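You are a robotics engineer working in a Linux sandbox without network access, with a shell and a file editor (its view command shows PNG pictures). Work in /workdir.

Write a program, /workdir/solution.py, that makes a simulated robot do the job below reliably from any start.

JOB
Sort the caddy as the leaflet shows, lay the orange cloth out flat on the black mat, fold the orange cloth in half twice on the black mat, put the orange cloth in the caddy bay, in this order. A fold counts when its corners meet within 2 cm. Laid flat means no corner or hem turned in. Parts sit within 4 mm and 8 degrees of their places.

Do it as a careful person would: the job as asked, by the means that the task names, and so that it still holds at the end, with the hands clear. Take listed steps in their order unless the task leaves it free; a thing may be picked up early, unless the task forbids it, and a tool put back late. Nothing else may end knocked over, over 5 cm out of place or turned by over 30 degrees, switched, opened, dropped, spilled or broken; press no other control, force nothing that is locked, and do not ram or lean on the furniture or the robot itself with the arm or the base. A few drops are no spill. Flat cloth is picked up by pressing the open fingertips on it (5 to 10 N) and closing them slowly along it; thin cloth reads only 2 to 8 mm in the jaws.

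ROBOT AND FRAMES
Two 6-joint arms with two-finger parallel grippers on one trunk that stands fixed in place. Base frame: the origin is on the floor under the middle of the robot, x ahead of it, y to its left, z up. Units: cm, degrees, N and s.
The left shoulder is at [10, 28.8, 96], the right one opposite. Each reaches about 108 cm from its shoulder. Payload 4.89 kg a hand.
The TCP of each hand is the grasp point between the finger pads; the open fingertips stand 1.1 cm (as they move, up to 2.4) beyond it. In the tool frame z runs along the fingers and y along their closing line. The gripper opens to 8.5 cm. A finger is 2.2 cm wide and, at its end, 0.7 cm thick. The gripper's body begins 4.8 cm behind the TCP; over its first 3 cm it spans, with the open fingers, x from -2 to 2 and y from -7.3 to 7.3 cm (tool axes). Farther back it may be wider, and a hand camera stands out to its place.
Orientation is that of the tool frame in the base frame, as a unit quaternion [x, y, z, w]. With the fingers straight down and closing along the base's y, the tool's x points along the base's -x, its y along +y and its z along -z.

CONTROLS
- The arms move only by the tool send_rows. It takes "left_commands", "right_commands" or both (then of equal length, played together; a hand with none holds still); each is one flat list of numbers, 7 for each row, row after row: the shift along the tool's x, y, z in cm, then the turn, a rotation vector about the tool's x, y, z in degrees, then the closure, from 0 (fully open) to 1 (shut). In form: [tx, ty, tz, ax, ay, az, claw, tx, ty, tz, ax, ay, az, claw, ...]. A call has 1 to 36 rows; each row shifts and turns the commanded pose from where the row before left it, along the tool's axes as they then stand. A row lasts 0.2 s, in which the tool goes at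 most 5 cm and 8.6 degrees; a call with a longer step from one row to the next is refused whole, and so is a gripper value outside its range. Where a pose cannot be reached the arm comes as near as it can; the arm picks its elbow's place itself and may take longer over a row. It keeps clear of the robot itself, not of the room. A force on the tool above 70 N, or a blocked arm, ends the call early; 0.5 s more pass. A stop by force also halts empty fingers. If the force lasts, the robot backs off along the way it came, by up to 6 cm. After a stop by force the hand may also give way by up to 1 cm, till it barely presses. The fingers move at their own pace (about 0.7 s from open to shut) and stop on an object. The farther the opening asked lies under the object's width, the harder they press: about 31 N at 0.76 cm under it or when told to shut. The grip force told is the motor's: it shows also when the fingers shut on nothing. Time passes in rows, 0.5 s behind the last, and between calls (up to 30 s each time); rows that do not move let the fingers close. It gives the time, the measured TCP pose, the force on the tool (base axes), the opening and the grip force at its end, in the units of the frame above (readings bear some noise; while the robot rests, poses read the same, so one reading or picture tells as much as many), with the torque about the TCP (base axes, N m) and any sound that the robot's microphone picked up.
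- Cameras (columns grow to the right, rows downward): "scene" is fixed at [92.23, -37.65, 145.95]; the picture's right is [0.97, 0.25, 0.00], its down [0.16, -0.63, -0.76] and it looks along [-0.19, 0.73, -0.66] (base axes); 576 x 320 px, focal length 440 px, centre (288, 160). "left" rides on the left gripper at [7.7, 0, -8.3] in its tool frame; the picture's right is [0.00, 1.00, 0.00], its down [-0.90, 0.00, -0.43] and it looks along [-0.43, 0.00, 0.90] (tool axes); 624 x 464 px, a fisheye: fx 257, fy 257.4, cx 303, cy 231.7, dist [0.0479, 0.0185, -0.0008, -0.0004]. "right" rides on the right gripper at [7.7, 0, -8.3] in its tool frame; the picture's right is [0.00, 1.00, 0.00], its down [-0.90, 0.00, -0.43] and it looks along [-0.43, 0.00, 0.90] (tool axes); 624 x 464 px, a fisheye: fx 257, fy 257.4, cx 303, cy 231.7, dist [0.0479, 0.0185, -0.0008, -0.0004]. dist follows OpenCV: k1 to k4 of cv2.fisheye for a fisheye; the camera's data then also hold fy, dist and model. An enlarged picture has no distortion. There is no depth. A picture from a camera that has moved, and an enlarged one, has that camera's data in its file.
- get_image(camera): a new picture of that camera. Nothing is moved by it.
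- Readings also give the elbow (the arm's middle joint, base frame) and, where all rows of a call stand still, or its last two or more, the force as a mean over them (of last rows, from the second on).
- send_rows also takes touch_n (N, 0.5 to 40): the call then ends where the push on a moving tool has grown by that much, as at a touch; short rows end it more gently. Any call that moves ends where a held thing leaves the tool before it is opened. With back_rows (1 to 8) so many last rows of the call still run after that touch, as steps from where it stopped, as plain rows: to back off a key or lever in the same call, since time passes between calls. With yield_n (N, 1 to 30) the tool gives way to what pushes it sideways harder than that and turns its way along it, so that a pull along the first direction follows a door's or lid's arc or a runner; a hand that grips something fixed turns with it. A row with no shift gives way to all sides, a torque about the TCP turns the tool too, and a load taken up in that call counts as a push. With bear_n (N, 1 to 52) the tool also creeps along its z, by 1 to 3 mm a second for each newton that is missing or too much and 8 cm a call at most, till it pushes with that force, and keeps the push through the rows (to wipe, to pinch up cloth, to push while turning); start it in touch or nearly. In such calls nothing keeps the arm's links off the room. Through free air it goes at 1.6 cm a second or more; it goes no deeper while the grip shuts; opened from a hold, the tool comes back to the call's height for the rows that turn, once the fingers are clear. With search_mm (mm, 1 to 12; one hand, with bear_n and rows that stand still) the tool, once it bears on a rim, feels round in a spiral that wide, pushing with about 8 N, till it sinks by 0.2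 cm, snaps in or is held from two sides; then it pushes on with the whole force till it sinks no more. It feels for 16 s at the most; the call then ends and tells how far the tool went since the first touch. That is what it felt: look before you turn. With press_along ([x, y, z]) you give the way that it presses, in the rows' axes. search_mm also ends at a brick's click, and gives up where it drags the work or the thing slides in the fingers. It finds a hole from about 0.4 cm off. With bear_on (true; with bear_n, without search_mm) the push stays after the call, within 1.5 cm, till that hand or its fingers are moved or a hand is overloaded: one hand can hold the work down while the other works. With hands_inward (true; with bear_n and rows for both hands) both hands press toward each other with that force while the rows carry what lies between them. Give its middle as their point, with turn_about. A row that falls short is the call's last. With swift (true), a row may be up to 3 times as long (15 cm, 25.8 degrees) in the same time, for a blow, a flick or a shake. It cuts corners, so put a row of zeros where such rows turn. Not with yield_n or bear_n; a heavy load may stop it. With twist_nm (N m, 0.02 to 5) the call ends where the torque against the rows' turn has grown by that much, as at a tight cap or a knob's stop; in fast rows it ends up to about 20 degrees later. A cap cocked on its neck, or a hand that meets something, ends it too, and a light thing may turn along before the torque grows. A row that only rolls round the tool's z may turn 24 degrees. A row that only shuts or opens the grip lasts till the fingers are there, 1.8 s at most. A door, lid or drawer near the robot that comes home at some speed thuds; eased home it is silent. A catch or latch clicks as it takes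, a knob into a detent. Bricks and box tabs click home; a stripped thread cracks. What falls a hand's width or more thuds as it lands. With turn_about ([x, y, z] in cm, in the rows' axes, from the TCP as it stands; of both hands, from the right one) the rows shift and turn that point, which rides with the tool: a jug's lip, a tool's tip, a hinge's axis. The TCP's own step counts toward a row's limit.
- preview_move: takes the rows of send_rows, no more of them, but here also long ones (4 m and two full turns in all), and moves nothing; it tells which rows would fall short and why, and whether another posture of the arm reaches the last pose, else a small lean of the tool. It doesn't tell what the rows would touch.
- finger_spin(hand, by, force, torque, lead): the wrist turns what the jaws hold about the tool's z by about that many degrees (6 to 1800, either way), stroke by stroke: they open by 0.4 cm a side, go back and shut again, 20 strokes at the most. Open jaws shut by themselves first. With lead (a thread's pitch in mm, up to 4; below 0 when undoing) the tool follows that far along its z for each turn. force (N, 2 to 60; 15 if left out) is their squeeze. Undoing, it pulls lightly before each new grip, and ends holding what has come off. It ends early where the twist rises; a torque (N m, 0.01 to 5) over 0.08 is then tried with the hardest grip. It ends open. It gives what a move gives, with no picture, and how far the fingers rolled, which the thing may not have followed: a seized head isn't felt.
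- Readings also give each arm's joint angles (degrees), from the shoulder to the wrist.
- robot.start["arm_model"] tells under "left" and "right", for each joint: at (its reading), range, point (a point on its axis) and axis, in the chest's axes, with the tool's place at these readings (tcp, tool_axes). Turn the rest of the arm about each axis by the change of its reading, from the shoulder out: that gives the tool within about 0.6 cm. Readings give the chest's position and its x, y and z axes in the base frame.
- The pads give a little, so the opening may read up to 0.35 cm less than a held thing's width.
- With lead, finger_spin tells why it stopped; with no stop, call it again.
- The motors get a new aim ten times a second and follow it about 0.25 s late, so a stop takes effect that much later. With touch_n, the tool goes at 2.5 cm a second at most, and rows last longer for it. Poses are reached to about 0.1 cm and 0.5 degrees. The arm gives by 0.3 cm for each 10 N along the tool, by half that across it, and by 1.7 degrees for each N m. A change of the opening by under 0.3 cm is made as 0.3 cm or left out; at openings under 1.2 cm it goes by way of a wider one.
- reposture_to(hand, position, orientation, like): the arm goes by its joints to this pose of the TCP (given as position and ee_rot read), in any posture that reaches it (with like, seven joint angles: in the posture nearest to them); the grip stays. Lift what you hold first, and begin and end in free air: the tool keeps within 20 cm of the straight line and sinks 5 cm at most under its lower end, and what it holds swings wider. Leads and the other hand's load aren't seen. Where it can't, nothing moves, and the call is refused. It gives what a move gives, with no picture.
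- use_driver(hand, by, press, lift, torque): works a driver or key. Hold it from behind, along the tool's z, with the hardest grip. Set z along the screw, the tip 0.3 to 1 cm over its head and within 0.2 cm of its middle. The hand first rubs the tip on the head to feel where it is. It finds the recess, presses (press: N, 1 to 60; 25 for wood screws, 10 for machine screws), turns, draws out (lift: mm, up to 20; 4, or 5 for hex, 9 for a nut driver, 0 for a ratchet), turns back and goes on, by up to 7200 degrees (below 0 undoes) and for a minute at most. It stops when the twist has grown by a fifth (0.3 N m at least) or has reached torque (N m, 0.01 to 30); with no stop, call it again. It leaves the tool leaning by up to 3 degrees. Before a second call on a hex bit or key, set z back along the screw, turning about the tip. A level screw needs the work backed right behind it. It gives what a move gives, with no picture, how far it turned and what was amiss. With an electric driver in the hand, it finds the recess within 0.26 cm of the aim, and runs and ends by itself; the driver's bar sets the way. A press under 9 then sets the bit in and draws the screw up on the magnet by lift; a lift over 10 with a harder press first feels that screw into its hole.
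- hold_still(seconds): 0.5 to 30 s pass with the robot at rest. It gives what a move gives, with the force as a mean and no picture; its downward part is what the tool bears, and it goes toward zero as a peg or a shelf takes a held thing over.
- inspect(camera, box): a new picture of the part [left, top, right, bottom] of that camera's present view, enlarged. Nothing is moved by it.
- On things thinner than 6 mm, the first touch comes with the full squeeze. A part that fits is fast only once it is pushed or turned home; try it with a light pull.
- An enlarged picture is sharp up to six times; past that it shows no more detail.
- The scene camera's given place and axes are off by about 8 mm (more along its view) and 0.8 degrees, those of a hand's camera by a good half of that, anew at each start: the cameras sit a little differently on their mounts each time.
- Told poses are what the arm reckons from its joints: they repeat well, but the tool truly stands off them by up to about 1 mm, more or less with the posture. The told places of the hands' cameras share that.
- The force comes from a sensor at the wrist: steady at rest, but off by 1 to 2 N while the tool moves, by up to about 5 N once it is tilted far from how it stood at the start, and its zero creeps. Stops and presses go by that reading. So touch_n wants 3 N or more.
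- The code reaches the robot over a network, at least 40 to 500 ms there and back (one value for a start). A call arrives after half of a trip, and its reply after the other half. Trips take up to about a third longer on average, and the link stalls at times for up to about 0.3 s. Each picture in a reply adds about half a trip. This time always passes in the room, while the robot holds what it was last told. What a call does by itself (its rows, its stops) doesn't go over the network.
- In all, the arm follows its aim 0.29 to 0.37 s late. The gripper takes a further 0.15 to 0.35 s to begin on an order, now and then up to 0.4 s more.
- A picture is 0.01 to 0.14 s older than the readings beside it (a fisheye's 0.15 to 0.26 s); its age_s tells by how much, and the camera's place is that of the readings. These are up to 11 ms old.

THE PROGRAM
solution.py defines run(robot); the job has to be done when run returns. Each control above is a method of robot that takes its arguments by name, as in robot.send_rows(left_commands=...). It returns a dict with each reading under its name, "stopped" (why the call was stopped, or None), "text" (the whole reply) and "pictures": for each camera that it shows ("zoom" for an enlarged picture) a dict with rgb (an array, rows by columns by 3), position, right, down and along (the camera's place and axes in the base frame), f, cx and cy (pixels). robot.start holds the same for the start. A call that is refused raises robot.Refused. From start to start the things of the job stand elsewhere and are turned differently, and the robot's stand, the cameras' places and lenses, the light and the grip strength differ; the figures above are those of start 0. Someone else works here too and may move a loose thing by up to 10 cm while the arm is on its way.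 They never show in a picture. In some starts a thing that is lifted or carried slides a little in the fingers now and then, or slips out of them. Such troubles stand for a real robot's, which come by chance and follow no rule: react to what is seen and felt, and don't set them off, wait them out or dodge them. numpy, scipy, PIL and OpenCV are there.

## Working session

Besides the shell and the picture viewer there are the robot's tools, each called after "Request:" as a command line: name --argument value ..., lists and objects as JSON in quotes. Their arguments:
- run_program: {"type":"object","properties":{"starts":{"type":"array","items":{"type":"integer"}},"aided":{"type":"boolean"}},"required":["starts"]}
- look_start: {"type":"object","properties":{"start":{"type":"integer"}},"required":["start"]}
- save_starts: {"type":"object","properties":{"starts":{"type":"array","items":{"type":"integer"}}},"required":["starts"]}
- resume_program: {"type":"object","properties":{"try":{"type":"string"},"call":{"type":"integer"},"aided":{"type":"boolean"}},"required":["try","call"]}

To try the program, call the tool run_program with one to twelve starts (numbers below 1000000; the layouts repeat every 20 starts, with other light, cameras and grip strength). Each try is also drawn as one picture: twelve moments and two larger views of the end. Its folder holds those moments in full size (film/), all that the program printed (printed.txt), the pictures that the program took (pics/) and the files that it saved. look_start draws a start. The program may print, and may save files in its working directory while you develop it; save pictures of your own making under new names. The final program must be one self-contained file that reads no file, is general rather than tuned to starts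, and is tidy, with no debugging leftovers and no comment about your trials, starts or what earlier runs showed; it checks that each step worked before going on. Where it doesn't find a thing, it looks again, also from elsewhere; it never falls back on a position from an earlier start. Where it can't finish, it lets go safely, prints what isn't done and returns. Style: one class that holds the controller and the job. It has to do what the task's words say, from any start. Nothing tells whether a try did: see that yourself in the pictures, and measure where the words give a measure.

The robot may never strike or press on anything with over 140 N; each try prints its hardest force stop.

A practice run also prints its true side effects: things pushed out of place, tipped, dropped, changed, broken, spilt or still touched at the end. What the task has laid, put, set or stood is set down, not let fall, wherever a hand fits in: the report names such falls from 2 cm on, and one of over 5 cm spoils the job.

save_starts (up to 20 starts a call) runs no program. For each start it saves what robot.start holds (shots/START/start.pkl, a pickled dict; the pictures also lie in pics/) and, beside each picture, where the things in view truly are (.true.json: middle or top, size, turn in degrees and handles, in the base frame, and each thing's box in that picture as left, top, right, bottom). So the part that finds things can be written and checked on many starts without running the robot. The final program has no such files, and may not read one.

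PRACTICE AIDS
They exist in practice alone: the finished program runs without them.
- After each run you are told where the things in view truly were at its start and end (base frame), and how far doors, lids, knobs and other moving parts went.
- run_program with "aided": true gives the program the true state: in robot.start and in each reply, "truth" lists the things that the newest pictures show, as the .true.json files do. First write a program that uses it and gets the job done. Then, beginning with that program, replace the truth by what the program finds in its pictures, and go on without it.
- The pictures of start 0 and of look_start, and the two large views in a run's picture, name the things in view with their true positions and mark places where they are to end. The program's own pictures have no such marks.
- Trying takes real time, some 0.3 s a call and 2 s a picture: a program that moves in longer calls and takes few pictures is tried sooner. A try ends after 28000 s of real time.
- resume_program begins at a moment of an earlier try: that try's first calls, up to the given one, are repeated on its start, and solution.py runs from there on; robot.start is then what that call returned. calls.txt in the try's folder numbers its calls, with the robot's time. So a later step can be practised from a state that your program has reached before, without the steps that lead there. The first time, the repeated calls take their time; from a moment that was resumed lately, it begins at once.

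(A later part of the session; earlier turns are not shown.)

```bash
cd /workdir; cat src/00_head.py src/10_geom.py src/30_ctrl.py
```

```text
"""Sorts the care-kit caddy, then lays out, folds and stows the orange cloth.

Once the black mat is found, all places are in the mat's frame: the origin in the middle
of its top, x to the right along the table's edge, y away from the robot, z up. Lengths
are in cm and angles in degrees.
"""
import itertools
from collections import namedtuple
from functools import partial

import cv2
import numpy as np
from scipy import ndimage, optimize
from scipy.spatial.transform import Rotation

X, Y, Z = np.eye(3)
HANDS = ('left', 'right')
FULL_OPENING = 8.53
STEPS = ('sort the caddy', 'lay the cloth flat', 'fold the cloth twice', 'put the cloth in the bay')

MAT_SIZE = (33.0, 35.0)
BAY_SIZE = (18.8, 18.8)
BAY_FLOOR = 0.5
CADDY_TOP = 2.4
BLOCK_LENGTH = 12.0
HOLE_DEPTH = 2.0
HOLE_PLAY = 0.2
CADDY_WALL = 0.7
TABLE_TOP = -0.2
CLOTH_SIDE = 27.7

# A corner of the cloth is pressed this far inside its tip, and the cloth trails this far behind.
PRESS_INSET = 1.8
TRAIL = 24.0
# Where the pressed spots go: a long sweep onto the mat, the far ends of the room for smoothing,
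# and their places when the cloth lies square on the mat with its near hem in the right arm's reach.
SWEEP = np.array([[14, 11, 0], [-2, 11, 0], [-11, 7, 0], [-14, -2, 0], [-12.6, -13.6, 0]])
STATIONS = np.array([[-15.3, -16.3, 0], [14, -16.3, 0], [14, 17, 0], [-15.3, 17, 0]])
SQUARE = np.array([[-12.6, -13.8, 0], [12.6, -13.8, 0], [12.6, 11.4, 0], [-12.6, 11.4, 0]])
# Trailing corners are kept to the right of this, lest they catch on the neighbouring mat.
ROOM_LEFT = -16.2

View = namedtuple('View', 'rgb origin axes focal centre dist')
Cloth = namedtuple('Cloth', 'edge middle area corners')
Box = namedtuple('Box', 'middle along width length bulge')
Corner = namedtuple('Corner', 'place inward flaw')
# size: (diameter,) or (length, width); rim: the height at which that outline shows from above;
# lid: from above it shows only a dull lid, and the colour given is the lid's.
Part = namedtuple('Part', 'name size height rim hue saturation brightness lid', defaults=[False])

# In the leaflet's order. The leaflet gives each part the hole of its own shape.
PARTS = (
    Part('yellow bottle', (2.7,), 7.8, 5.5, (36, 62), (0.68, 1.0), 70),
    Part('blue bottle', (3.2,), 8.8, 6.3, (205, 240), (0.42, 1.0), 50),
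    Part('white bottle', (1.9,), 5.8, 3.8, (0, 360), (0.0, 0.24), 125),
    Part('green bottle', (2.3,), 6.8, 4.5, (95, 150), (0.42, 1.0), 45),
    Part('red pot', (3.8,), 3.6, 3.5, (0, 360), (0.0, 0.26), 20, lid=True),
    Part('pink eraser', (3.0, 1.5), 4.0, 3.8, (320, 358), (0.2, 0.55), 110),
    Part('purple eraser', (3.6, 1.8), 4.0, 3.8, (255, 300), (0.35, 1.0), 55),
)


# ---------------------------------------------------------------- geometry

def unit(vector):
    return vector / np.linalg.norm(vector, axis=-1, keepdims=True)


def level(vector):
    """The vector without its upward part."""
    return np.asarray(vector, float) * [1, 1, 0]


def span(vector):
    """Length of the vector as seen from above."""
    return np.linalg.norm(np.asarray(vector)[..., :2], axis=-1)


def heading(vector):
    return np.degrees(np.arctan2(vector[1], vector[0]))


def wrap(angle, period=360):
    return (angle + period / 2) % period - period / 2


def spin(angle):
    """Turn about the upright."""
    return Rotation.from_euler('z', angle, degrees=True).as_matrix()


def attitude(yaw, pitch=0.0, roll=0.0):
    """Tool axes: fingers down and closing across yaw, swung along it by pitch, across by roll."""
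    swing = Rotation.from_euler('ZYX', [yaw, -pitch, roll], degrees=True).as_matrix()
    return swing @ np.diag([-1.0, 1.0, -1.0])


def finger_length(opening):
    """How far the fingertips stand beyond the TCP."""
    return np.sqrt(5.75 ** 2 - (3.7 - (FULL_OPENING - opening) / 2) ** 2) - 3.3


def tcp_over(tip, axes, opening=0.0):
    """The TCP that puts the fingertips' middle over tip and their lowest edge at its height."""
    rise = 1.1 * abs(axes[2, 0]) + (opening / 2 + 0.7) * abs(axes[2, 1])
    return tip - axes[:, 2] * finger_length(opening) + rise * Z


def outside(points, middle, yaw, size):
    """How far points lie outside a circle or rectangle, as seen from above."""
    offset = (points - middle) @ spin(yaw)
    if len(size) == 1:
        return span(offset) - size[0] / 2
    return (np.abs(offset[..., :2]) - np.array(size) / 2).max(-1)


def hand_shape(opening):
    """Points on the fingers, the gripper's body and the camera, in the tool's frame."""
    fingers = [(x, side * (opening / 2 + share * (0.8 + 0.46 * back)), finger_length(opening) - back)
               for back in np.linspace(0, 5.1, 9) for x in (-1.2, 0, 1.2)
               for share in (0, 0.5, 1) for side in (-1, 1)]
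    body = itertools.product((-2, 0, 2), np.linspace(-1, 1, 11) * (4.5 + opening / 3), (-4.8, -7.8))
    camera = itertools.product((4, 7, 10), (-2.5, 0, 2.5), (-6, -10))
    return np.array([*fingers, *body, *camera])


def outline(size, count=96):
    """Points and normals round a circle (diameter,) or a rectangle (length, width)."""
    if len(size) == 1:
        angles = np.linspace(0, 2 * np.pi, count, endpoint=False)
        normals = np.c_[np.cos(angles), np.sin(angles), 0 * angles]
        return normals * size[0] / 2, normals
    half = np.r_[size, 0] / 2
    normals = np.repeat([X, Y, -X, -Y], count // 4, axis=0)
    along = np.tile(np.linspace(-0.92, 0.92, count // 4), 4)[:, None]
    return (normals + np.cross(Z, normals) * along) * half, normals


# ---------------------------------------------------------------- pictures

def bend(view, angle):
    """Distance from the picture's centre, in focal lengths, of a ray this far off the axis."""
    if view.dist is None:
        return np.tan(np.minimum(angle, 1.5))
    return angle * np.polyval([*view.dist[::-1], 1], angle ** 2)


def project(view, points):
    local = (points - view.origin) @ view.axes
    radius = span(local) + 1e-9
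    scale = bend(view, np.arctan2(radius, local[..., 2])) / radius
    return local[..., :2] * scale[..., None] * view.focal + view.centre


def rays(view, pixels):
    offset = (np.asarray(pixels, float) - view.centre) / view.focal
    radius = span(offset) + 1e-9
    table = np.linspace(0, 1.45, 2000)
    angle = np.interp(radius, bend(view, table), table)
    across = offset * (np.sin(angle) / radius)[..., None]
    return np.concatenate([across, np.cos(angle)[..., None]], -1) @ view.axes.T


def on_plane(view, pixels, height):
    """Where the pixels' rays meet a level plane."""
    way = rays(view, pixels)
    return view.origin + way * ((height - view.origin[2]) / way[..., 2])[..., None]


def plan(view, centre, reach, scale):
    """The view redrawn on the level plane through centre, and the place of each pixel."""
    steps = np.arange(-round(reach * scale), round(reach * scale) + 1) / scale
    xs, ys = np.meshgrid(steps, steps)
    places = centre + np.dstack([xs, ys, 0 * xs])
    pixels = project(view, places).astype(np.float32)
    shrink = view.focal[0] / np.linalg.norm(centre - view.origin) / scale
    rgb = cv2.GaussianBlur(view.rgb, (0, 0), shrink / 2) if shrink > 1.3 else view.rgb
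    return cv2.remap(rgb, pixels[..., 0], pixels[..., 1], cv2.INTER_LINEAR), places


def edge_field(rgb, floor):
    """Edges as complex numbers: twice the normal's angle, and a strength that saturates."""
    logs = cv2.GaussianBlur(np.log(rgb + np.float32(15)), (0, 0), 1.0)
    slope = cv2.Sobel(logs, -1, 1, 0) / 8 + 1j * cv2.Sobel(logs, -1, 0, 1) / 8
    field = (slope ** 2).mean(2)
    strength = np.sqrt(np.abs(field)) + 1e-9
    return field / strength / (strength + floor) * ndimage.minimum_filter(rgb.any(2), 7)


def match_outline(view, centre, size, reach, scale, yaws=(0.0,), allowed=None, floor=0.02):
    """Best fit of a level outline within reach of centre: its middle, yaw and score (0 to 1).

    allowed(rgb, places) may tell where the middle can lie.
    """
    rim = np.linalg.norm(size) / 2 + 4 / scale
    rgb, places = plan(view, centre, reach + rim, scale)
    field = edge_field(rgb, floor)
    free = span(places - centre) <= reach
    if allowed is not None:
        free &= allowed(rgb, places)
    points, normals = outline(size)
    mid = int(rim * scale)

    def turned(yaw):
        turn = spin(yaw).T
        return (points @ turn)[:, 1::-1] * scale, (normals @ turn @ [1, -1j, 0]) ** 2 / len(points)

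    best = (-np.inf, 0, 0, 0)
    for yaw in yaws:
        cells, weights = turned(yaw)
        kernel = np.zeros((2 * mid + 1,) * 2, complex)
        np.add.at(kernel, tuple(np.round(cells + mid).astype(int).T), weights)
        score = cv2.filter2D(field.real, -1, kernel.real) - cv2.filter2D(field.imag, -1, kernel.imag)
        score = np.where(free, score, -1)
        best = max(best, (score.max(), *np.unravel_index(score.argmax(), score.shape), yaw))
    if best[0] <= 0:
        return centre, 0.0, 0.0

    def misfit(guess):
        cells, weights = turned(guess[2])
        return -(ndimage.map_coordinates(field, (cells + guess[:2]).T, order=1) @ weights).real

    start = np.array(best[1:], float)
    fit = optimize.minimize(misfit, start, method='Nelder-Mead', options={
        'initial_simplex': np.vstack([start, start + np.eye(3)]), 'xatol': 0.03, 'fatol': 1e-3})
    row, column, yaw = fit.x
    return places[0, 0] + np.array([column, row, 0]) / scale, yaw * (len(size) > 1), -fit.fun


def remount(view, error):
    """The view with its camera shifted by error[:3] and turned by error[3:], in its own axes."""
    turn = Rotation.from_rotvec(error[3:], degrees=True).as_matrix()
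    return view._replace(origin=view.origin + view.axes @ error[:3], axes=view.axes @ turn)


def has_colour(rgb, part):
    hue, saturation, brightness = cv2.split(cv2.cvtColor(cv2.blur(rgb, (3, 3)).astype(np.float32), cv2.COLOR_RGB2HSV))
    return (((hue - part.hue[0]) % 360 <= part.hue[1] - part.hue[0]) & (brightness >= part.brightness)
            & (saturation >= part.saturation[0]) & (saturation <= part.saturation[1]))


def may_stand(part, rgb, places):
    """Where in a plan the colours allow a part's middle to be."""
    across = part.size[-1] / span(places[0, 1] - places[0, 0])
    if part.lid:
        return ndimage.uniform_filter(has_colour(rgb, part), round(0.65 * across), float) > 0.8
    return cv2.distanceTransform(np.uint8(~has_colour(rgb, part)), cv2.DIST_L2, 5) < across / 2


def largest_patch(mask):
    labels, count = ndimage.label(mask)
    return labels == 1 + np.bincount(labels.ravel(), minlength=2)[1:].argmax()


def is_black(rgb, places):
    """Where a plan at one pixel a cm is black far and wide."""
    dark = (rgb.max(2) < 110) & (np.ptp(rgb, axis=2) < 25) & rgb.any(2)
    return ndimage.uniform_filter(dark.astype(float), 20) > 0.85


def trace_edge(view, points, normals, reach):
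    """The sharpest step from dark to light along each normal: its place, and whether it is clear."""
    offsets = np.arange(-reach, reach, 0.03)
    pixels = project(view, points[:, None] + normals[:, None] * offsets[:, None]).astype(np.float32)
    red = cv2.remap(view.rgb[..., 0].astype(np.float32), pixels[..., 0], pixels[..., 1], cv2.INTER_LINEAR)
    rise = ndimage.gaussian_filter1d(red, 3, axis=1, order=1)
    peak = (rise / ndimage.uniform_filter1d(red + 10, 15, axis=1)).argmax(1)
    near = np.abs(np.arange(len(offsets)) - peak[:, None]) < 8
    rise *= near
    weights = np.maximum(rise - 0.5 * rise.max(1, keepdims=True), 0) + 1e-9
    found = points + normals * (weights @ offsets / weights.sum(1))[:, None]
    return found, (rise.max(1) > 3) & ((red + ~near).min(1) > 0)


def fit_mat(views):
    """Fits the mat's edges in all views: the camera's error on its mount, the mat's middle and yaw."""
    normals = outline(MAT_SIZE)[1]
    guess = np.r_[np.zeros(10), MAT_SIZE]

    def misfit(guess, traces):
        gaps = []
        for view, (pixels, clear) in zip(views, traces):
            points = (on_plane(remount(view, guess[:6]), pixels, guess[8]) - guess[6:9]) @ spin(guess[9])
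            gaps.append(((points - outline(guess[10:])[0]) * normals).sum(1)[clear])
        return np.concatenate([*gaps, 0.02 * guess[:6]])

    for reach, tolerance in ((1.7, 0.4), (1.0, 0.1), (0.6, 0.03)):
        traces = []
        for view in views:
            moved, turn = remount(view, guess[:6]), spin(guess[9]).T
            found, clear = trace_edge(moved, outline(guess[10:])[0] @ turn + guess[6:9], normals @ turn, reach)
            traces.append((project(moved, found), clear))
        fit = optimize.least_squares(misfit, guess, loss='cauchy', f_scale=tolerance, args=(traces,))
        guess = fit.x
    if len(fit.fun) < 150 or np.median(np.abs(fit.fun)) > 0.08:
        raise RuntimeError('the edges of the black mat were not seen clearly')
    return guess[:6], guess[6:9], guess[9]


class Job:
    """The robot's controller and the job that it does."""

    def __init__(self, robot):
        self.robot = robot
        self.state = robot.start
        self.arms = robot.start['arm_model']
        self.origin, self.axes = np.zeros(3), np.eye(3)
        self.asked = {hand: self.opening(hand) for hand in HANDS}
        self.mount_error = np.zeros(6)
        self.gains = np.ones(3)
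        position, axes = self.pose()
        eye = self.to_view(robot.start['pictures']['left'])
        self.eye = eye._replace(origin=(eye.origin - position) @ axes, axes=axes.T @ eye.axes)
        self.table_edge = None
        self.bay = None
        self.bay_yaw = None
        self.rough_holes = {}
        self.holes = {}
        self.places = {}
        self.cloth_place = None
        self.open_end = Y
        self.steps_done = 0

    # ------------------------------------------------------------ readings

    def local(self, point):
        return (np.asarray(point, float) - self.origin) @ self.axes

    def pose(self, hand='left'):
        axes = Rotation.from_quat(self.state[hand + '_ee_rot']).as_matrix()
        return self.local(self.state[hand + '_position']), self.axes.T @ axes

    def opening(self, hand='left'):
        return self.state[hand + '_opening']

    def joints(self, hand, position, axes):
        """Joint angles that reach a pose with the elbow still bent, or None."""
        arm = self.arms[hand]
        used = np.linalg.norm(arm['axis'], axis=1) > 0.5
        rest, limits, points, pivots = (np.array(arm[key])[used] for key in ('at', 'range', 'point', 'axis'))
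        chest = np.array(self.state['chest axes']) @ self.axes
        position, axes = chest @ (position - self.local(self.state['chest position'])), chest @ axes
        angles = rest.copy()
        for _ in range(40):
            turns = Rotation.from_rotvec(unit(pivots) * (angles - rest)[:, None], degrees=True).as_matrix()
            turn, shift, lines = np.eye(3), np.zeros(3), []
            for step, point, pivot in zip(turns, points, pivots):
                lines.append((turn @ point + shift, turn @ pivot))
                turn, shift = turn @ step, shift + turn @ (point - step @ point)
            tcp = turn @ arm['tcp'] + shift
            twist = Rotation.from_matrix(axes @ np.array(arm['tool_axes']) @ turn.T).as_rotvec()
            miss = np.r_[position - tcp, 20 * twist]
            if np.linalg.norm(miss) < 0.05:
                angles[-1] = wrap(angles[-1])
                free = np.minimum(angles - limits[:, 0], limits[:, 1] - angles)
                return angles if free.min() > 5 and free[2] > 14 else None
            anchors, ways = np.moveaxis(lines, 1, 0)
            jacobian = np.vstack([np.cross(ways, tcp - anchors).T, 20 * ways.T])
            change = np.degrees(jacobian.T @ np.linalg.solve(jacobian @ jacobian.T + np.eye(6), miss))
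            angles += change * min(1, 20 / np.abs(change).max())
        return None

    # ------------------------------------------------------------ motion

    def send(self, rows, **options):
        """Plays rows {hand: [(shift, turn, opening)]}; False if they were stopped."""
        for first in range(0, max(map(len, rows.values())), 36):
            commands = {
                hand + '_commands': [
                    float(number) for shift, turn, opening in listed[first:first + 36]
                    for number in (*shift, *turn, np.clip(1 - opening / FULL_OPENING, 0, 1))]
                for hand, listed in rows.items()}
            self.state = self.robot.send_rows(**commands, **options)
            if self.state['stopped']:
                return False
        return True

    def move_hands(self, ways, step=4.0, turn=7.5, **options):
        """Takes hands together through ways {hand: [(position, axes[, opening])]} of one length."""
        poses = {hand: self.pose(hand) for hand in ways}
        rows = {hand: [] for hand in ways}
        for goals in zip(*ways.values()):
            legs = [(goal[0] - poses[hand][0],
                     Rotation.from_matrix(poses[hand][1].T @ goal[1]).as_rotvec(degrees=True))
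                    for hand, goal in zip(ways, goals)]
            count = 1 + int(max(max(np.linalg.norm(shift) / step, np.linalg.norm(twist) / turn)
                                for shift, twist in legs))
            for hand, goal, (shift, twist) in zip(ways, goals, legs):
                if len(goal) > 2:
                    self.asked[hand] = goal[2]
                axes = poses[hand][1]
                for _ in range(count):
                    rows[hand].append((shift @ axes / count, twist / count, self.asked[hand]))
                    axes = axes @ Rotation.from_rotvec(twist / count, degrees=True).as_matrix()
                poses[hand] = goal[:2]
        return self.send(rows, **options)

    def move(self, *way, hand='left', **options):
        return self.move_hands({hand: way}, **options)

    def shift(self, by, hands=('left',), **options):
        return self.move_hands({hand: [(self.pose(hand)[0] + by, self.pose(hand)[1])] for hand in hands},
                               **options)

    def grip(self, *openings, hands=('left',), **options):
        """Steps the fingers through the openings while the arms stand still."""
        self.asked.update(dict.fromkeys(hands, openings[-1]))
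        return self.send({hand: [(0 * Z, 0 * Z, opening) for opening in openings] for hand in hands},
                         **options)

    def touch_down(self, depth, hand='left', force=3.0):
        """Lowers a hand by depth at most; True if it met something."""
        return not self.shift(-depth * Z, [hand], step=0.3, touch_n=force)

    def is_at(self, position, hand='left', within=0.8):
        return np.linalg.norm(self.pose(hand)[0] - position) < within

    def travel(self, position, axes, opening=None, hand='left', height=13.0):
        """Goes to a pose by way of a safe height, rolling the wrist the way round that is free."""
        here, held = self.pose(hand)
        angles = self.joints(hand, position, axes)
        if angles is None:
            raise RuntimeError('a place is out of reach')
        upward = Z - Y / 4 * (hand == 'right')
        start, end = (point + max(0, height - point[2]) * upward for point in (here, position))
        opening = self.asked[hand] if opening is None else opening
        way = [(start, held)] if start[2] > here[2] + 0.5 else []
        roll = angles[-1] - self.state[hand + '_joint angles'][-1]
        if abs(roll) > 120:
            sense = np.dot(self.arms[hand]['axis'][-1], self.arms[hand]['tool_axes'][2])
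            way.append(((start + end) / 2, held @ spin(sense * roll / 2), opening))
        self.move(*way, (end, axes, opening), (position, axes), hand=hand)
        if not self.is_at(position, hand):
            self.move((position, axes, opening), hand=hand, step=2)
        if not self.is_at(position, hand):
            log(position, self.pose(hand)[0], self.state['text'])
            raise RuntimeError('an arm did not reach its place')

    def park(self):
        """Takes the right hand back beside the trunk, clear of the left arm."""
        axes = self.axes.T @ attitude(20)
        self.travel(self.local([48, -22, 100]), axes, hand='right', height=self.local([0, 0, 90])[2])

    # ------------------------------------------------------------ cameras

    def to_view(self, picture, error=np.zeros(6)):
        axes = Rotation.from_matrix(np.column_stack([picture[key] for key in ('right', 'down', 'along')]))
        view = View(picture['rgb'], self.local(picture['position']), self.axes.T @ axes.as_matrix(),
                    np.array([picture['f'], picture.get('fy', picture['f'])]),
                    np.array([picture['cx'], picture['cy']]),
                    picture['dist'] if picture.get('model') == 'fisheye' else None)
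        return remount(view, error)

    def look(self, point, radius):
        """An enlarged view from the left camera of the level square round point."""
        position, axes = self.pose()
        whole = self.eye._replace(origin=position + axes @ self.eye.origin, axes=axes @ self.eye.axes)
        pixels = project(whole, point + outline((2 * radius, 2 * radius))[0])
        limit = np.array(whole.rgb.shape[1::-1])
        low = np.clip(pixels.min(0), 0, limit - 40)
        high = np.clip(pixels.max(0), low + 40, limit)
        picture = self.robot.inspect(camera='left', box=[int(v) for v in (*low, *high)])['pictures']['zoom']
        view = self.to_view(picture, self.mount_error)
        return view._replace(rgb=np.clip(view.rgb * self.gains, 0, 255).astype(np.uint8))

    def look_down(self, point, height, radius, yaw=180.0, pitch=-26):
        """Puts the left camera at a height straight over point and looks at it."""
        for pitch, back in ((pitch, 0), (-18, 0), (-26, 0), (-33, 0), (-33, 3), (-33, 6), (-33, 10)):
            axes = attitude(yaw, pitch)
            position = level(point) + height * Z - axes @ remount(self.eye, self.mount_error).origin - back * X
            if self.joints('left', position, axes) is not None:
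                break
        self.travel(position, axes, FULL_OPENING)
        self.grip(FULL_OPENING)
        return self.look(point, radius)
```

```bash
cd /workdir; cat src/50_sort.py
```

```text
    # ------------------------------------------------------------ caddy

    def find_bay(self):
        """Finds the caddy's bay and which way the block with the holes lies from it."""
        def is_lined(rgb, places):
            return ndimage.uniform_filter((rgb.max(2) < 75) & (rgb[..., 1] > rgb[..., 2]), 30, float) > 0.4

        def woodiness(yaw):
            red, green, _ = cv2.split(plan(view, self.block_middle(yaw), BLOCK_LENGTH / 2, 4)[0] + 1.0)
            return np.mean((red > 1.28 * green) & (red < 1.7 * green))

        beside = (MAT_SIZE[0] + BAY_SIZE[0]) / 2 * X
        for middle in (beside, beside + 12 * (X - Y), beside + 12 * (X + Y), -beside):
            view = self.look_down(middle, 42, 26)
            middle, yaw, score = match_outline(view, middle + CADDY_TOP * Z, BAY_SIZE, 15, 3,
                                               range(0, 90, 4), is_lined, 0.08)
            if score > 0.4:
                break
        else:
            raise RuntimeError('the caddy was not found')
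        view = self.look_down(middle, 40, 24)
        old_bay, old_yaw = self.bay, self.bay_yaw
        self.bay, yaw, _ = match_outline(view, middle, BAY_SIZE, 2, 8, yaw + np.arange(-3, 4), floor=0.05)
        self.bay_yaw = wrap(max(yaw + np.arange(0, 360, 90), key=woodiness))
        for known in (self.rough_holes, self.holes, self.places):
            for part, (place, yaw) in known.items():
                turn = wrap(self.bay_yaw - old_yaw)
                known[part] = self.bay + spin(turn) @ (place - old_bay), yaw + turn
        return view

    def view_caddy(self):
        """A view of the whole caddy, which is sought anew if it is not where it was."""
        if self.bay is not None:
            view = self.look_down(self.bay, 40, 24)
            middle, _, score = match_outline(view, self.bay, BAY_SIZE, 1, 8, [self.bay_yaw], floor=0.05)
            log('bay again', middle - self.bay, score)
            if score > 0.4 and span(middle - self.bay) < 0.3:
                return view
        return self.find_bay()

    def block_middle(self, yaw):
        return level(self.bay) + spin(yaw) @ X * (BAY_SIZE[0] + BLOCK_LENGTH) / 2 + CADDY_TOP * Z

    def off_bay(self, points):
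        return outside(points, self.bay, self.bay_yaw, BAY_SIZE)

    def off_caddy(self, points):
        block = outside(points, self.block_middle(self.bay_yaw), self.bay_yaw, (BLOCK_LENGTH, BAY_SIZE[1]))
        return np.minimum(self.off_bay(points), block) - CADDY_WALL

    def find_hole(self, part):
        """The middle of the floor of the hole that fits a part, and its yaw, or None."""
        block = self.block_middle(self.bay_yaw)

        def in_block(rgb, places):
            return outside(places, block, self.bay_yaw, (BLOCK_LENGTH - 2, BAY_SIZE[1] - 2)) < 0

        if part not in self.rough_holes:
            view = self.look_down(block, 34, 11)
            for other in PARTS[PARTS.index(part):]:
                self.rough_holes[other] = match_outline(view, block, np.add(other.size, HOLE_PLAY), 11, 20,
                                                        self.bay_yaw + np.array([0, 90]), in_block)[:2]
        middle, yaw = self.rough_holes.pop(part)
        view = self.look_down(middle, 24, 4.5)
        middle, _, score = match_outline(view, middle, np.add(part.size, HOLE_PLAY), 1.2, 30, [yaw], floor=0.03)
        log('hole', middle, score)
        if score < 0.55:
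            return None
        self.holes[part] = middle, yaw
        return middle - HOLE_DEPTH * Z, yaw

    # ------------------------------------------------------------ finding the parts

    def foot_at(self, point):
        """The place under point on which a part would stand."""
        if self.off_bay(point) < 0:
            height = BAY_FLOOR
        elif self.off_caddy(point) < 0:
            height = CADDY_TOP
        else:
            height = 0 if outside(point, 0, 0, MAT_SIZE) < 0 else TABLE_TOP
        return level(point) + height * Z

    def spot_part(self, view, part):
        """Rough places where a part may stand, in the bay or round it; the likeliest first."""
        floor = level(self.bay) + BAY_FLOOR * Z
        if part.lid:
            rim, _, score = match_outline(view, floor + part.rim * Z, part.size, 22, 10,
                                          allowed=partial(may_stand, part), floor=0.03)
            return [self.foot_at(rim)] if score > 0.35 else []
        rgb, places = plan(view, floor + 0.7 * part.rim * Z, 24, 8)
        labels, _ = ndimage.label(ndimage.binary_opening(has_colour(rgb, part)))
        sizes = np.bincount(labels.ravel())
        patches = [(places[labels == label].mean(0), sizes[label])
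                   for label in np.flatnonzero((sizes >= 25) & (sizes < 2500))]
        patches.sort(key=lambda patch: (self.off_bay(patch[0]) > 0.5, -patch[1]))
        return [self.foot_at(place) for place, _ in patches
                if self.off_bay(place) < 13 and place[1] > self.table_edge][:4]

    def find_part(self, part, foot):
        """Where a part stands, seen from straight above a rough place: its foot and yaw, or None."""
        for _ in range(3):
            view = self.look_down(foot, 24, 5.5)
            rim, yaw, score = match_outline(view, foot + part.rim * Z, part.size, 2.5, 25,
                                            range(0, 180, 4) if len(part.size) > 1 else [0],
                                            partial(may_stand, part), 0.03)
            log('part', rim, yaw, score)
            if score < (0.3 if part.lid else 0.42):
                return None
            foot = rim - part.rim * Z
            if span(foot - view.origin) < 1.0:
                break
        return foot, yaw

    def find_lying(self, part, foot):
        """The middle of the base of a toppled part near a rough place and the way to its top, or None."""
        if part.lid:
            return None
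        for _ in range(2):
            outline_height = part.size[-1] / 2 * len(part.size)
            rgb, places = plan(self.look_down(foot, 24, 7), foot + outline_height * Z, 6.5, 16)
            mask = ndimage.binary_closing(has_colour(rgb, part), iterations=3)
            patch = places[largest_patch(ndimage.binary_opening(mask, iterations=3))]
            if len(patch) < 600:
                return None
            middle, size, yaw = cv2.minAreaRect(patch[:, :2].astype(np.float32))
            foot = self.foot_at(np.r_[middle, 0])
        log('lying?', foot, size, yaw)
        if abs(min(size) - part.size[0]) > 0.5 or not part.rim - 0.3 < max(size) < part.height + 0.5:
            return None
        axis = spin(yaw) @ (X if size[0] > size[1] else Y)
        along = (patch - foot) @ axis
        if len(part.size) > 1:
            axis *= np.sign(-axis[0])
        elif np.sign(along[np.abs(along) > max(size) / 2 - 0.5]).sum() > 0:
            axis = -axis
        return foot - max(size) / 2 * axis + part.size[-1] / 2 * Z, axis

    def is_seated(self, part):
        """Whether a part is seen standing in its hole."""
        if part not in self.holes:
            return False
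        middle, yaw = self.holes[part]
        seen = self.find_part(part, middle - HOLE_DEPTH * Z)
        if seen is None or span(seen[0] - middle) > 0.35:
            return False
        log('seated', seen[0] - middle)
        self.places[part] = seen
        return len(part.size) == 1 or abs(wrap(seen[1] - yaw, 180)) < 8

    # ------------------------------------------------------------ sorting

    def clearance(self, points, part):
        """The least distance of points from the other parts."""
        gaps = [np.maximum(outside(points, foot, yaw, other.size), points[..., 2] - foot[2] - other.height).min()
                for other, (foot, yaw) in self.places.items() if other != part]
        return min(gaps, default=np.inf)

    def plan_grip(self, part, start, goal):
        """The grip with the most room at both places: the TCP from the foot, axes, turn and width."""
        is_round = len(part.size) == 1
        turn = 0.0 if is_round else wrap(goal[1] - start[1], 180)
        yaws = np.arange(0, 360, 15) if is_round else start[1] + np.arange(0, 360, 90)
        options = []
        for yaw, pitch in itertools.product(yaws, (-12, -20, -26, -33)):
            width = part.size[-1 if abs(wrap(yaw - start[1], 180)) < 45 else 0]
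            axes = attitude(yaw, pitch)
            tip = max(HOLE_DEPTH + 0.45, part.rim - 2.4) * Z
            offset = tip - axes[:, 2] * finger_length(width) + 1.1 * abs(axes[2, 0]) * Z
            offset -= level(offset) * 0.25
            room = min(self.clearance(foot + (offset + hand_shape(width + gap) @ axes.T) @ spin(angle).T, part)
                       for foot, angle, gap in ((start[0], 0, 1.4), (goal[0], turn, 0.7)))
            merit = min(room, 0.7) - abs(wrap(yaw - 180)) / 400 - abs(pitch + 24) / 200
            options.append((merit, offset, axes, width))
        for merit, offset, axes, width in sorted(options, key=lambda option: -option[0]):
            if all(self.joints('left', foot + spin(angle) @ offset, spin(angle) @ axes) is not None
                   for foot, angle in ((start[0], 0), (goal[0], turn))):
                log('grip', merit, offset, heading(-axes[:, 0]), np.degrees(np.arcsin(axes[2, 0])), turn, width)
                return offset, axes, turn, width
        raise RuntimeError('the %s is out of reach' % part.name)

    def settle(self, position, axes):
        """Moves to a pose and trims off what the arm missed it by."""
        self.move((position, axes), step=1.5)
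        for _ in range(2):
            if np.linalg.norm(self.pose()[0] - position) > 0.03:
                self.move((position, axes))

    def holds(self, width):
        return abs(self.opening() - width + 0.15) < 0.35

    def seat(self, end, axes, width):
        """Lowers the held part into its hole, feeling round if it meets the rim; True once it is in."""
        ahead, above = unit(level(axes[:, 0])), HOLE_DEPTH + 1.1
        for along, across in ((-0.06, 0), (-0.2, 0), (0.08, 0), (-0.06, 0.12), (-0.06, -0.12), (-0.35, 0),
                              (0.22, 0), (-0.5, 0), (0.36, 0)):
            aim = end + along * ahead + across * axes[:, 1]
            self.settle(aim + above * Z, axes)
            if not self.holds(width):
                log('lost', self.opening(), self.state['left_grip_force'], self.pose()[0][2] - end[2])
                break
            self.move((aim - 0.5 * Z, axes), step=0.2, touch_n=4)
            height = self.pose()[0][2] - end[2]
            log('down', along, across, height, self.state['left_contact_force'], self.opening())
            if height < 1.1:
                return True
            above = max(height, HOLE_DEPTH) + 0.4
            self.shift((above - height) * Z, step=0.5)
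        return False

    def move_part(self, part, start, goal):
        """Takes a part from start to its hole; one that will not go in is put back."""
        offset, axes, turn, width = self.plan_grip(part, start, goal)
        position, rise = start[0] + offset, (part.height - offset[2] + 2.8) * Z
        self.travel(position + rise, axes, width + 1.4, height=max(13, position[2] + rise[2]))
        if self.move((position, axes), step=0.5, touch_n=5):
            self.settle(position, axes)
            self.grip(width - 0.8)
            self.grip(0)
            log('held', self.pose()[0] - position, self.opening(), self.state['left_grip_force'])
        if self.holds(width):
            offset = self.pose()[0] - start[0]
            offset -= axes[:, 1] * (offset @ axes[:, 1])
            load = np.vstack([offset + hand_shape(width) @ axes.T, outline(part.size, 16)[0] @ spin(start[1]).T])
            for height in np.arange(CADDY_TOP + 1.1, 11, 0.5):
                way = np.linspace(level(start[0]), level(goal[0]), 25) + height * Z
                if self.clearance(way[:, None] + load, part) > 0.5:
                    break
            turned, end = spin(turn) @ axes, goal[0] + spin(turn) @ offset
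            route = (way[0] + offset, axes), (end + (height - goal[0][2]) * Z, turned)
            self.move(*route, step=2)
            log('carried', height, self.opening(), self.state['left_contact_force'])
            if self.holds(width) and not self.seat(end, turned, width) and self.holds(width):
                log('put back')
                self.move(*route[::-1], step=2)
                self.move((position - 0.3 * Z, axes), step=0.3, touch_n=4)
        self.grip(max(width + 0.7, self.opening()))
        self.shift(rise, step=1.5)

    def stand_up(self, part, base, axis):
        """Stands a toppled part on the mat's near end; if the fingers have no room, only draws it clear."""
        width, floor = part.size[0], base - part.size[-1] / 2 * Z
        options = []
        for along, pitch in itertools.product(np.linspace(2.2, part.rim - 0.9, 3), (15, 5, -5)):
            axes = attitude(heading(-axis), pitch)
            position = tcp_over(floor + along * axis + 0.25 * Z, axes, width)
            hand = position + hand_shape(width + 0.8) @ axes.T
            walls = np.max([-self.off_bay(hand), self.off_caddy(hand), hand[:, 2] - CADDY_TOP], axis=0).min()
            room = min(self.clearance(hand, part), walls, 0.5)
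            if room > -0.2 and self.joints('left', position, axes) is not None:
                options.append((room + along / 20 + pitch / 100, position, axes, pitch))
        log('stand up', base, axis, len(options), *max(options, key=lambda option: option[0], default=[0, 0])[:2])
        if not options:
            return self.draw_clear(part, base + part.rim / 2 * axis + part.size[-1] / 2 * Z)
        _, position, axes, pitch = max(options, key=lambda option: option[0])
        self.travel(position + 5 * Z, axes, width + 0.8)
        self.touch_down(5, force=5)
        self.grip(width - 0.8)
        self.grip(0)
        log('  took', self.opening(), self.pose()[0] - position)
        if self.holds(width):
            upright = attitude(-90, pitch - 90)
            end = np.array([8, self.table_edge + 4.5, 0]) + upright @ axes.T @ (self.pose()[0] - base)
            self.travel(end + 1.5 * Z, upright, height=17)
            self.touch_down(2.5)
            log('  stood', self.opening(), self.pose()[0] - end)
        self.grip(width + 2)
        position, axes = self.pose()
        position = position - 4 * axes[:, 2]
        self.move((position, axes), (position + 14 * Z, axes), step=1.5)

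    def draw_clear(self, part, top):
        """Presses on the top of a lying part and draws it a little way toward the bay's middle."""
        way = unit(level(self.bay - top))
        position, axes = self.reach_over('left', top - 0.6 * way + Z, wrap(heading(way) - 90, 180) + 90)
        self.travel(position, axes, 0)
        if self.touch_down(1.8):
            self.move((self.pose()[0] + 3 * way, axes), step=0.3, bear_n=3)
        self.shift(3 * Z, step=0.5)

    def sort_part(self, part):
        """Puts a part into its hole and sees that it is there, in several tries if need be."""
        for attempt in range(7):
            view = self.view_caddy()
            for other in PARTS[PARTS.index(part) + 1:]:
                for foot in self.spot_part(view, other)[:1]:
                    self.places[other] = foot, self.bay_yaw
            feet = self.spot_part(view, part)
            if attempt:
                feet += self.spot_part(self.look_down(self.bay + 9 * spin(100 * attempt) @ X, 40, 30), part)
                lying = next(filter(None, (self.find_lying(part, foot) for foot in feet[:2])), None)
                if lying:
                    self.stand_up(part, *lying)
                    continue
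            log(part.name, np.array(feet))
            goal = self.find_hole(part)
            start = next(filter(None, (self.find_part(part, foot) for foot in feet)), None) if goal else None
            if start:
                self.move_part(part, start, goal)
            if self.is_seated(part):
                return
        raise RuntimeError('the %s could not be put into its hole' % part.name)
```

```bash
cd /workdir; cat src/20_clothsee.py src/40_survey.py; cat src/dbg.py; cat /tmp/run1.py /tmp/run7.py
```

```text
# ---------------------------------------------------------------- reading the cloth

def cloth_mask(rgb, on_mat, on_caddy):
    """The orange patch. Its sheen and shade count too, the more freely the less wood is about."""
    red, green, blue = cv2.split(cv2.blur(rgb, (3, 3)) + np.float32(4))
    glare = (red > 248) & (green > 1.65 * blue)
    vivid = (red > 2.5 * blue) & (red > 1.15 * green) & (green > 1.5 * blue) & (red > 90) | glare
    core = largest_patch(ndimage.binary_opening(vivid, iterations=3))
    light = red / np.median(red[core]) if core.any() else 0 * red
    tint = np.where(on_mat, 1.1, np.where(light > 0.97, 1.21, 1.32))
    pale = (red > 1.5 * blue) & (red > tint * green) & (light > 0.55) & ~on_caddy
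    mask = ndimage.binary_opening(vivid & (light > 0.75) | pale)
    mask = ndimage.binary_propagation(core & mask, mask=mask)
    closed = cv2.morphologyEx(mask.astype(np.uint8), cv2.MORPH_CLOSE, np.ones((5, 5), np.uint8))
    return ndimage.binary_fill_holes(closed)


def fit_line(points):
    """A point on the line through the points, its direction from first to last, and their scatter."""
    middle = points.mean(0)
    _, spread, ways = np.linalg.svd(points - middle, full_matrices=False)
    return middle, ways[0] * np.sign(ways[0] @ (points[-1] - points[0])), spread[1] / np.sqrt(len(points))


def read_cloth(view, centre, on_caddy):
    """The cloth's edge (anticlockwise, a point every 2 mm) and the corners on it, or None."""
    scale = 8
    rgb, places = plan(view, centre, 32, scale)
    mask = cloth_mask(rgb, outside(places, 0, 0, MAT_SIZE) < -0.3, on_caddy(places))
    if mask.sum() < 60 * scale ** 2:
        return None
    cells = max(cv2.findContours(mask.astype(np.uint8), cv2.RETR_EXTERNAL, cv2.CHAIN_APPROX_NONE)[0], key=len)
    cells = cells[::int(np.sign(cv2.contourArea(cells, oriented=True))), 0]
    ring = ndimage.gaussian_filter1d(places[cells[:, 1], cells[:, 0]], 1.2, axis=0, mode='wrap')
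    walked = np.cumsum(span(ring - np.roll(ring, 1, 0)))
    edge = np.column_stack([np.interp(np.arange(0, walked[-1], 0.2), walked, line, period=walked[-1])
                            for line in ring.T])

    shade = np.log(rgb[..., 1:].sum(2) + 10.0)
    creases = np.abs(ndimage.gaussian_laplace(shade, 0.22 * scale)) * scale ** 2
    inner = ndimage.binary_erosion(mask, iterations=round(0.7 * scale))
    ahead, behind = np.roll(edge, -8, 0) - edge, edge - np.roll(edge, 8, 0)
    turning = wrap(heading(ahead.T) - heading(behind.T))
    corners = []
    for index in np.flatnonzero((turning > 42) & (turning == ndimage.maximum_filter1d(turning, 15, mode='wrap'))):
        (a, into, first), (b, out, second) = (fit_line(edge.take(index + steps, 0, mode='wrap'))
                                              for steps in (np.arange(-17, -2), np.arange(3, 18)))
        angle = 180 - wrap(heading(out) - heading(into))
        if not 35 < angle < 140:
            continue
        place, inward = a + into * np.cross(b - a, out)[2] / np.cross(into, out)[2], unit(out - into)
        zone = inner & (span(places - place - 3.2 * inward) < 3.2)
        rough = np.sqrt(np.mean(creases[zone] ** 2)) if zone.any() else 2.0
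        blunt = span(place - edge[index])
        flaw = rough + 4 * (first + second) + max(0, abs(angle - 88) - 12) / 30 + max(0, blunt - 0.35)
        corners.append(Corner(place if blunt < 0.7 else edge[index], inward, flaw))
    middle, sharpest = places[mask].mean(0), edge[turning.argmax()]
    return Cloth(edge, middle, mask.sum() / scale ** 2, corners or [Corner(sharpest, unit(middle - sharpest), 9)])


def find_square(cloth):
    """The corners, anticlockwise from the near left one, if the cloth lies flat; else None."""
    corners = sorted((corner for corner in cloth.corners if corner.flaw < 1.1),
                     key=lambda corner: heading(corner.place - cloth.middle))
    if len(corners) != 4 or cloth.area < 0.96 * CLOTH_SIDE ** 2:
        return None
    places = np.array([corner.place for corner in corners])
    return corners if span(places - np.roll(places, 1, 0)).min() > CLOTH_SIDE - 1.0 else None


def find_side_hem(cloth):
    """The near and the far corner of a whole hem that runs away from the robot, or None."""
    def flaw(pair):
        near, far = pair
        hem = far.place - near.place
        return near.flaw + far.flaw + abs(span(hem) - CLOTH_SIDE) / 2 + 6 * (1 - unit(hem)[1])

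    pairs = [pair for pair in itertools.permutations(cloth.corners, 2) if flaw(pair) < 2.5]
    return min(pairs, key=lambda pair: flaw(pair) + max(0, pair[0].place[1] + 12) / 5, default=None)


def press_spot(corner):
    return level(corner.place + PRESS_INSET * corner.inward)


def trail(corner, places):
    """The way that the cloth trails from each of the places, when drawn through them by a corner."""
    spot = press_spot(corner)
    tail, ways = spot + TRAIL * corner.inward, []
    for start, end in zip([spot, *places], places):
        for point in np.linspace(start, end, 12):
            tail = point + TRAIL * unit(tail - point)
        ways.append(unit(tail - end))
    return ways


def room_toward(corner, goal):
    """The place nearest to goal to which a corner can be drawn without the cloth leaving its room."""
    for place in np.linspace(goal, press_spot(corner), 30):
        behind = trail(corner, [place])[0]
        flank = min((spin(side) @ behind)[0] for side in (-45, 45))
        if place[0] - PRESS_INSET * behind[0] + CLOTH_SIDE * flank > ROOM_LEFT:
            break
    return place


def shear(square):
    """How far the right hem of the flat cloth is sheared away from the robot, against the left one."""
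    a, b, c, d = (corner.place for corner in square)
    return (span(c - a) - span(d - b)) / np.sqrt(2)


def is_centred(cloth, square):
    """Whether the flat cloth lies wholly on the mat and where it can be folded."""
    strokes = SQUARE - [press_spot(corner) for corner in square]
    return span(strokes).max() < 2.6 and outside(cloth.edge, 0, 0, MAT_SIZE).max() < -0.2


def fit_box(cloth):
    """The rectangle that a folded cloth fills, and how far its edge strays out of or into it."""
    yaw = wrap(cv2.minAreaRect(cloth.edge[:, :2].astype(np.float32))[2], 90)
    offsets = ((cloth.edge - cloth.middle) @ spin(yaw))[:, :2]
    half = np.abs(offsets).max(0)
    sides = np.array([[np.median(offsets[(sign * offsets[:, k] > 0) & (np.abs(offsets[:, 1 - k]) < 0.7 * half[1 - k]), k])
                       for k in (0, 1)] for sign in (-1, 1)])
    middle, size = level(cloth.middle) + spin(yaw) @ np.r_[sides.mean(0), 0], sides[1] - sides[0]
    return Box(middle, spin(yaw) @ Y, *size, np.abs(outside(cloth.edge, middle, yaw, size)).max())


def is_folded(cloth, length, slack=1.0):
    """Whether the cloth is a neat rectangle, half a side wide and of this length."""
    box = fit_box(cloth)
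    return max(abs(box.width - CLOTH_SIDE / 2) / 1.1, abs(box.length - length) / 1.2, box.bulge / 2) < slack


def box_corner(cloth, box, side, end):
    """The point of the cloth's edge that reaches farthest into one corner of its box."""
    return cloth.edge[(cloth.edge @ (side * np.cross(box.along, Z) + end * box.along)).argmax()]

    # ------------------------------------------------------------ survey

    def set_frame(self, middle, yaw):
        self.origin = self.origin + self.axes @ middle
        self.axes = self.axes @ spin(yaw)

    def spot_mat(self):
        """Sets a rough frame from whichever camera shows the mat; its size tells its height."""
        square = (np.mean(MAT_SIZE),) * 2
        for camera in ('scene', 'left', 'right'):
            view = self.to_view(self.robot.get_image(camera=camera)['pictures'][camera])
            middle, yaw, score = max(
                (match_outline(view, np.array([60, 0, height]), square, 70, 1, range(0, 90, 9), is_black, 0.05)
                 for height in range(58, 92, 4)), key=lambda fit: fit[2])
            if score > 0.5:
                ahead = heading(middle) - 90
                return self.set_frame(middle, ahead + wrap(yaw - ahead, 90))
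        raise RuntimeError('the black mat was not found')

    def survey(self):
        """Finds the mat and the table's edge, and learns how the left camera sits and tints."""
        self.park()
        self.spot_mat()
        view = self.look_down(0 * Z, 40, 27, yaw=-80)
        middle, yaw, score = max(
            (match_outline(view, height * Z, MAT_SIZE, 9, 3, (-8, -4, 0, 4, 8), floor=0.05)
             for height in range(-7, 8)), key=lambda fit: fit[2])
        if score < 0.4:
            raise RuntimeError('the black mat was not found')
        self.set_frame(middle, yaw)
        views = []
        for yaw in (-85, 0, 90, 180):
            self.travel(27 * Z, attitude(yaw), FULL_OPENING)
            self.grip(FULL_OPENING)
            views.append(self.look(0 * Z, 20))
        views.append(self.look_down(-8 * Y, 25, 28, yaw=90))
        views.append(self.look_down(8 * X, 40, 32))
        self.mount_error, middle, yaw = fit_mat(views)
        views = [remount(view, self.mount_error) for view in views]
        views = [view._replace(origin=(view.origin - middle) @ spin(yaw), axes=spin(-yaw) @ view.axes)
                 for view in views]
        self.set_frame(middle, yaw)
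        tint = np.median([plan(view, 0 * Z, 12, 2)[0].mean((0, 1)) for view in views], axis=0)
        self.gains = tint.mean() / tint
        line = np.outer(np.linspace(-12, 12, 25), X) - (MAT_SIZE[1] / 2 + 6.5) * Y - 0.2 * Z
        found, clear = trace_edge(views[-2], line, np.tile(Y, (25, 1)), 6)
        if clear.sum() < 10:
            raise RuntimeError("the table's edge was not found")
        self.table_edge = np.median(found[clear, 1])


import pickle as _pk, time as _tm, traceback as _tb
_LOG = open('log.txt', 'w')
def log(*a):
    _LOG.write(' '.join(str(np.round(x, 2).tolist()) if isinstance(x, (np.ndarray, np.floating, float)) else str(x) for x in a) + '\n'); _LOG.flush()


class _Spy:
    def __init__(s, r):
        s._r = r; s.start = r.start; s.n = 0; s.calls = 0; s.truth = None; s.job = None; s.Refused = r.Refused
    def __getattr__(s, name):
        f = getattr(s._r, name)
        def call(**k):
            r = f(**k); s.calls += 1
            if name in ('inspect', 'get_image'):
                s.truth = r.get('truth'); s.n += 1
                p = r['pictures']['zoom' if name == 'inspect' else k['camera']]
                j = s.job
                _pk.dump(dict(pic=p, truth=s.truth, cam=k['camera'], frame=(j.origin, j.axes), err=j.mount_error, gains=j.gains,
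                              state={a: b for a, b in j.state.items() if a not in ('pictures', 'arm_model')}), open('p%03d.pkl' % s.n, 'wb'))
                log('  #%d pic p%03d' % (s.calls, s.n), k['camera'])
            elif r.get('stopped') and 'as much as was asked' not in r['stopped']:
                log('  #%d STOP' % s.calls, r['stopped'][:70])
            return r
        return call


def truth(j, names=None):
    T = j.robot.truth
    for t in (T.get('things', []) if isinstance(T, dict) else T or []):
        if 'tilt' in t and (names is None or t['name'].split()[0] in names):
            log('     true', t['name'].split()[0], j.local(t['centre']), t['yaw'], t['tilt'])
        if t['name'] == 'orange cloth' and names and 'cloth' in names:
            log('     true cloth', j.local(t['own_corners']).round(1), t['lies_open'], round(t['top_z'] - 74.2, 1))


VAR = {}


def restore(robot, d, p):
    spy = _Spy(robot); spy.start = _pk.load(open('/workdir/shots/%d/start.pkl' % (int(d.split('start')[1]) % 20), 'rb'))
    j = Job(spy); spy.job = j; D = _pk.load(open('/workdir/runs/%s/%s.pkl' % (d, p), 'rb'))
    j.origin, j.axes = D['frame']; j.mount_error = D['err']; j.gains = D['gains']
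    j.state = robot.start if 'left_position' in robot.start else D['state']
    j.asked = {hand: j.opening(hand) for hand in HANDS}
    j.table_edge = -20.0; j.bay = np.array([28, -6, 2.4]); j.bay_yaw = 0.0
    return j


def scene(j, point, radius):
    pixels = project(j.to_view(j.robot.start['pictures']['scene']), point + outline((2 * radius, 2 * radius))[0])
    low = np.clip(pixels.min(0), 0, [536, 280]); high = np.clip(pixels.max(0), low + 40, [576, 320])
    j.robot.inspect(camera='scene', box=[int(v) for v in (*low, *high)])


def run(robot):
    spy = _Spy(robot); j = Job(spy); spy.job = j
    try:
        j.run()
    except Exception:
        log(_tb.format_exc()[-600:])


def run(robot):
    spy = _Spy(robot); j = Job(spy); spy.job = j
    rng = np.random.default_rng(int(abs(robot.start['left_position'][0]) * 1000))
    move, move_part, dropped = j.move, j.move_part, set()
    def my_part(part, start, goal):
        def my_move(*way, **k):
            if k == {'step': 2} and len(way) == 2 and part not in dropped and not part.lid:
                dropped.add(part)
                a, b = way[0][0], way[1][0]; off = level(j.pose()[0] - start[0])
                x = j.bay[0] + 9.4 + rng.uniform(-1.5, -0.2) + off[0]
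                t = np.clip((x - a[0]) / (b[0] - a[0]), 0, 1); p = a + t * (b - a)
                log('DROP', part.name, p - off)
                move(way[0], (p, way[0][1]), step=2)
                j.grip(j.opening() + 2.5); j.grip(j.opening()); 
                return False
            return move(*way, **k)
        j.move = my_move
        try: move_part(part, start, goal)
        finally: j.move = move
        scene(j, j.bay, 25); truth(j, [part.name.split()[0]])
    j.move_part = my_part
    stand_up = j.stand_up
    def my_stand(part, *a):
        stand_up(part, *a); scene(j, j.bay - 10 * X, 28); truth(j, [part.name.split()[0]])
    j.stand_up = my_stand
    try:
        j.survey()
        for part in PARTS:
            try: j.sort_part(part)
            except RuntimeError as e:
                log('FAIL', e); j.withdraw()
        log('DONE')
    except Exception:
        log(_tb.format_exc()[-600:])
```

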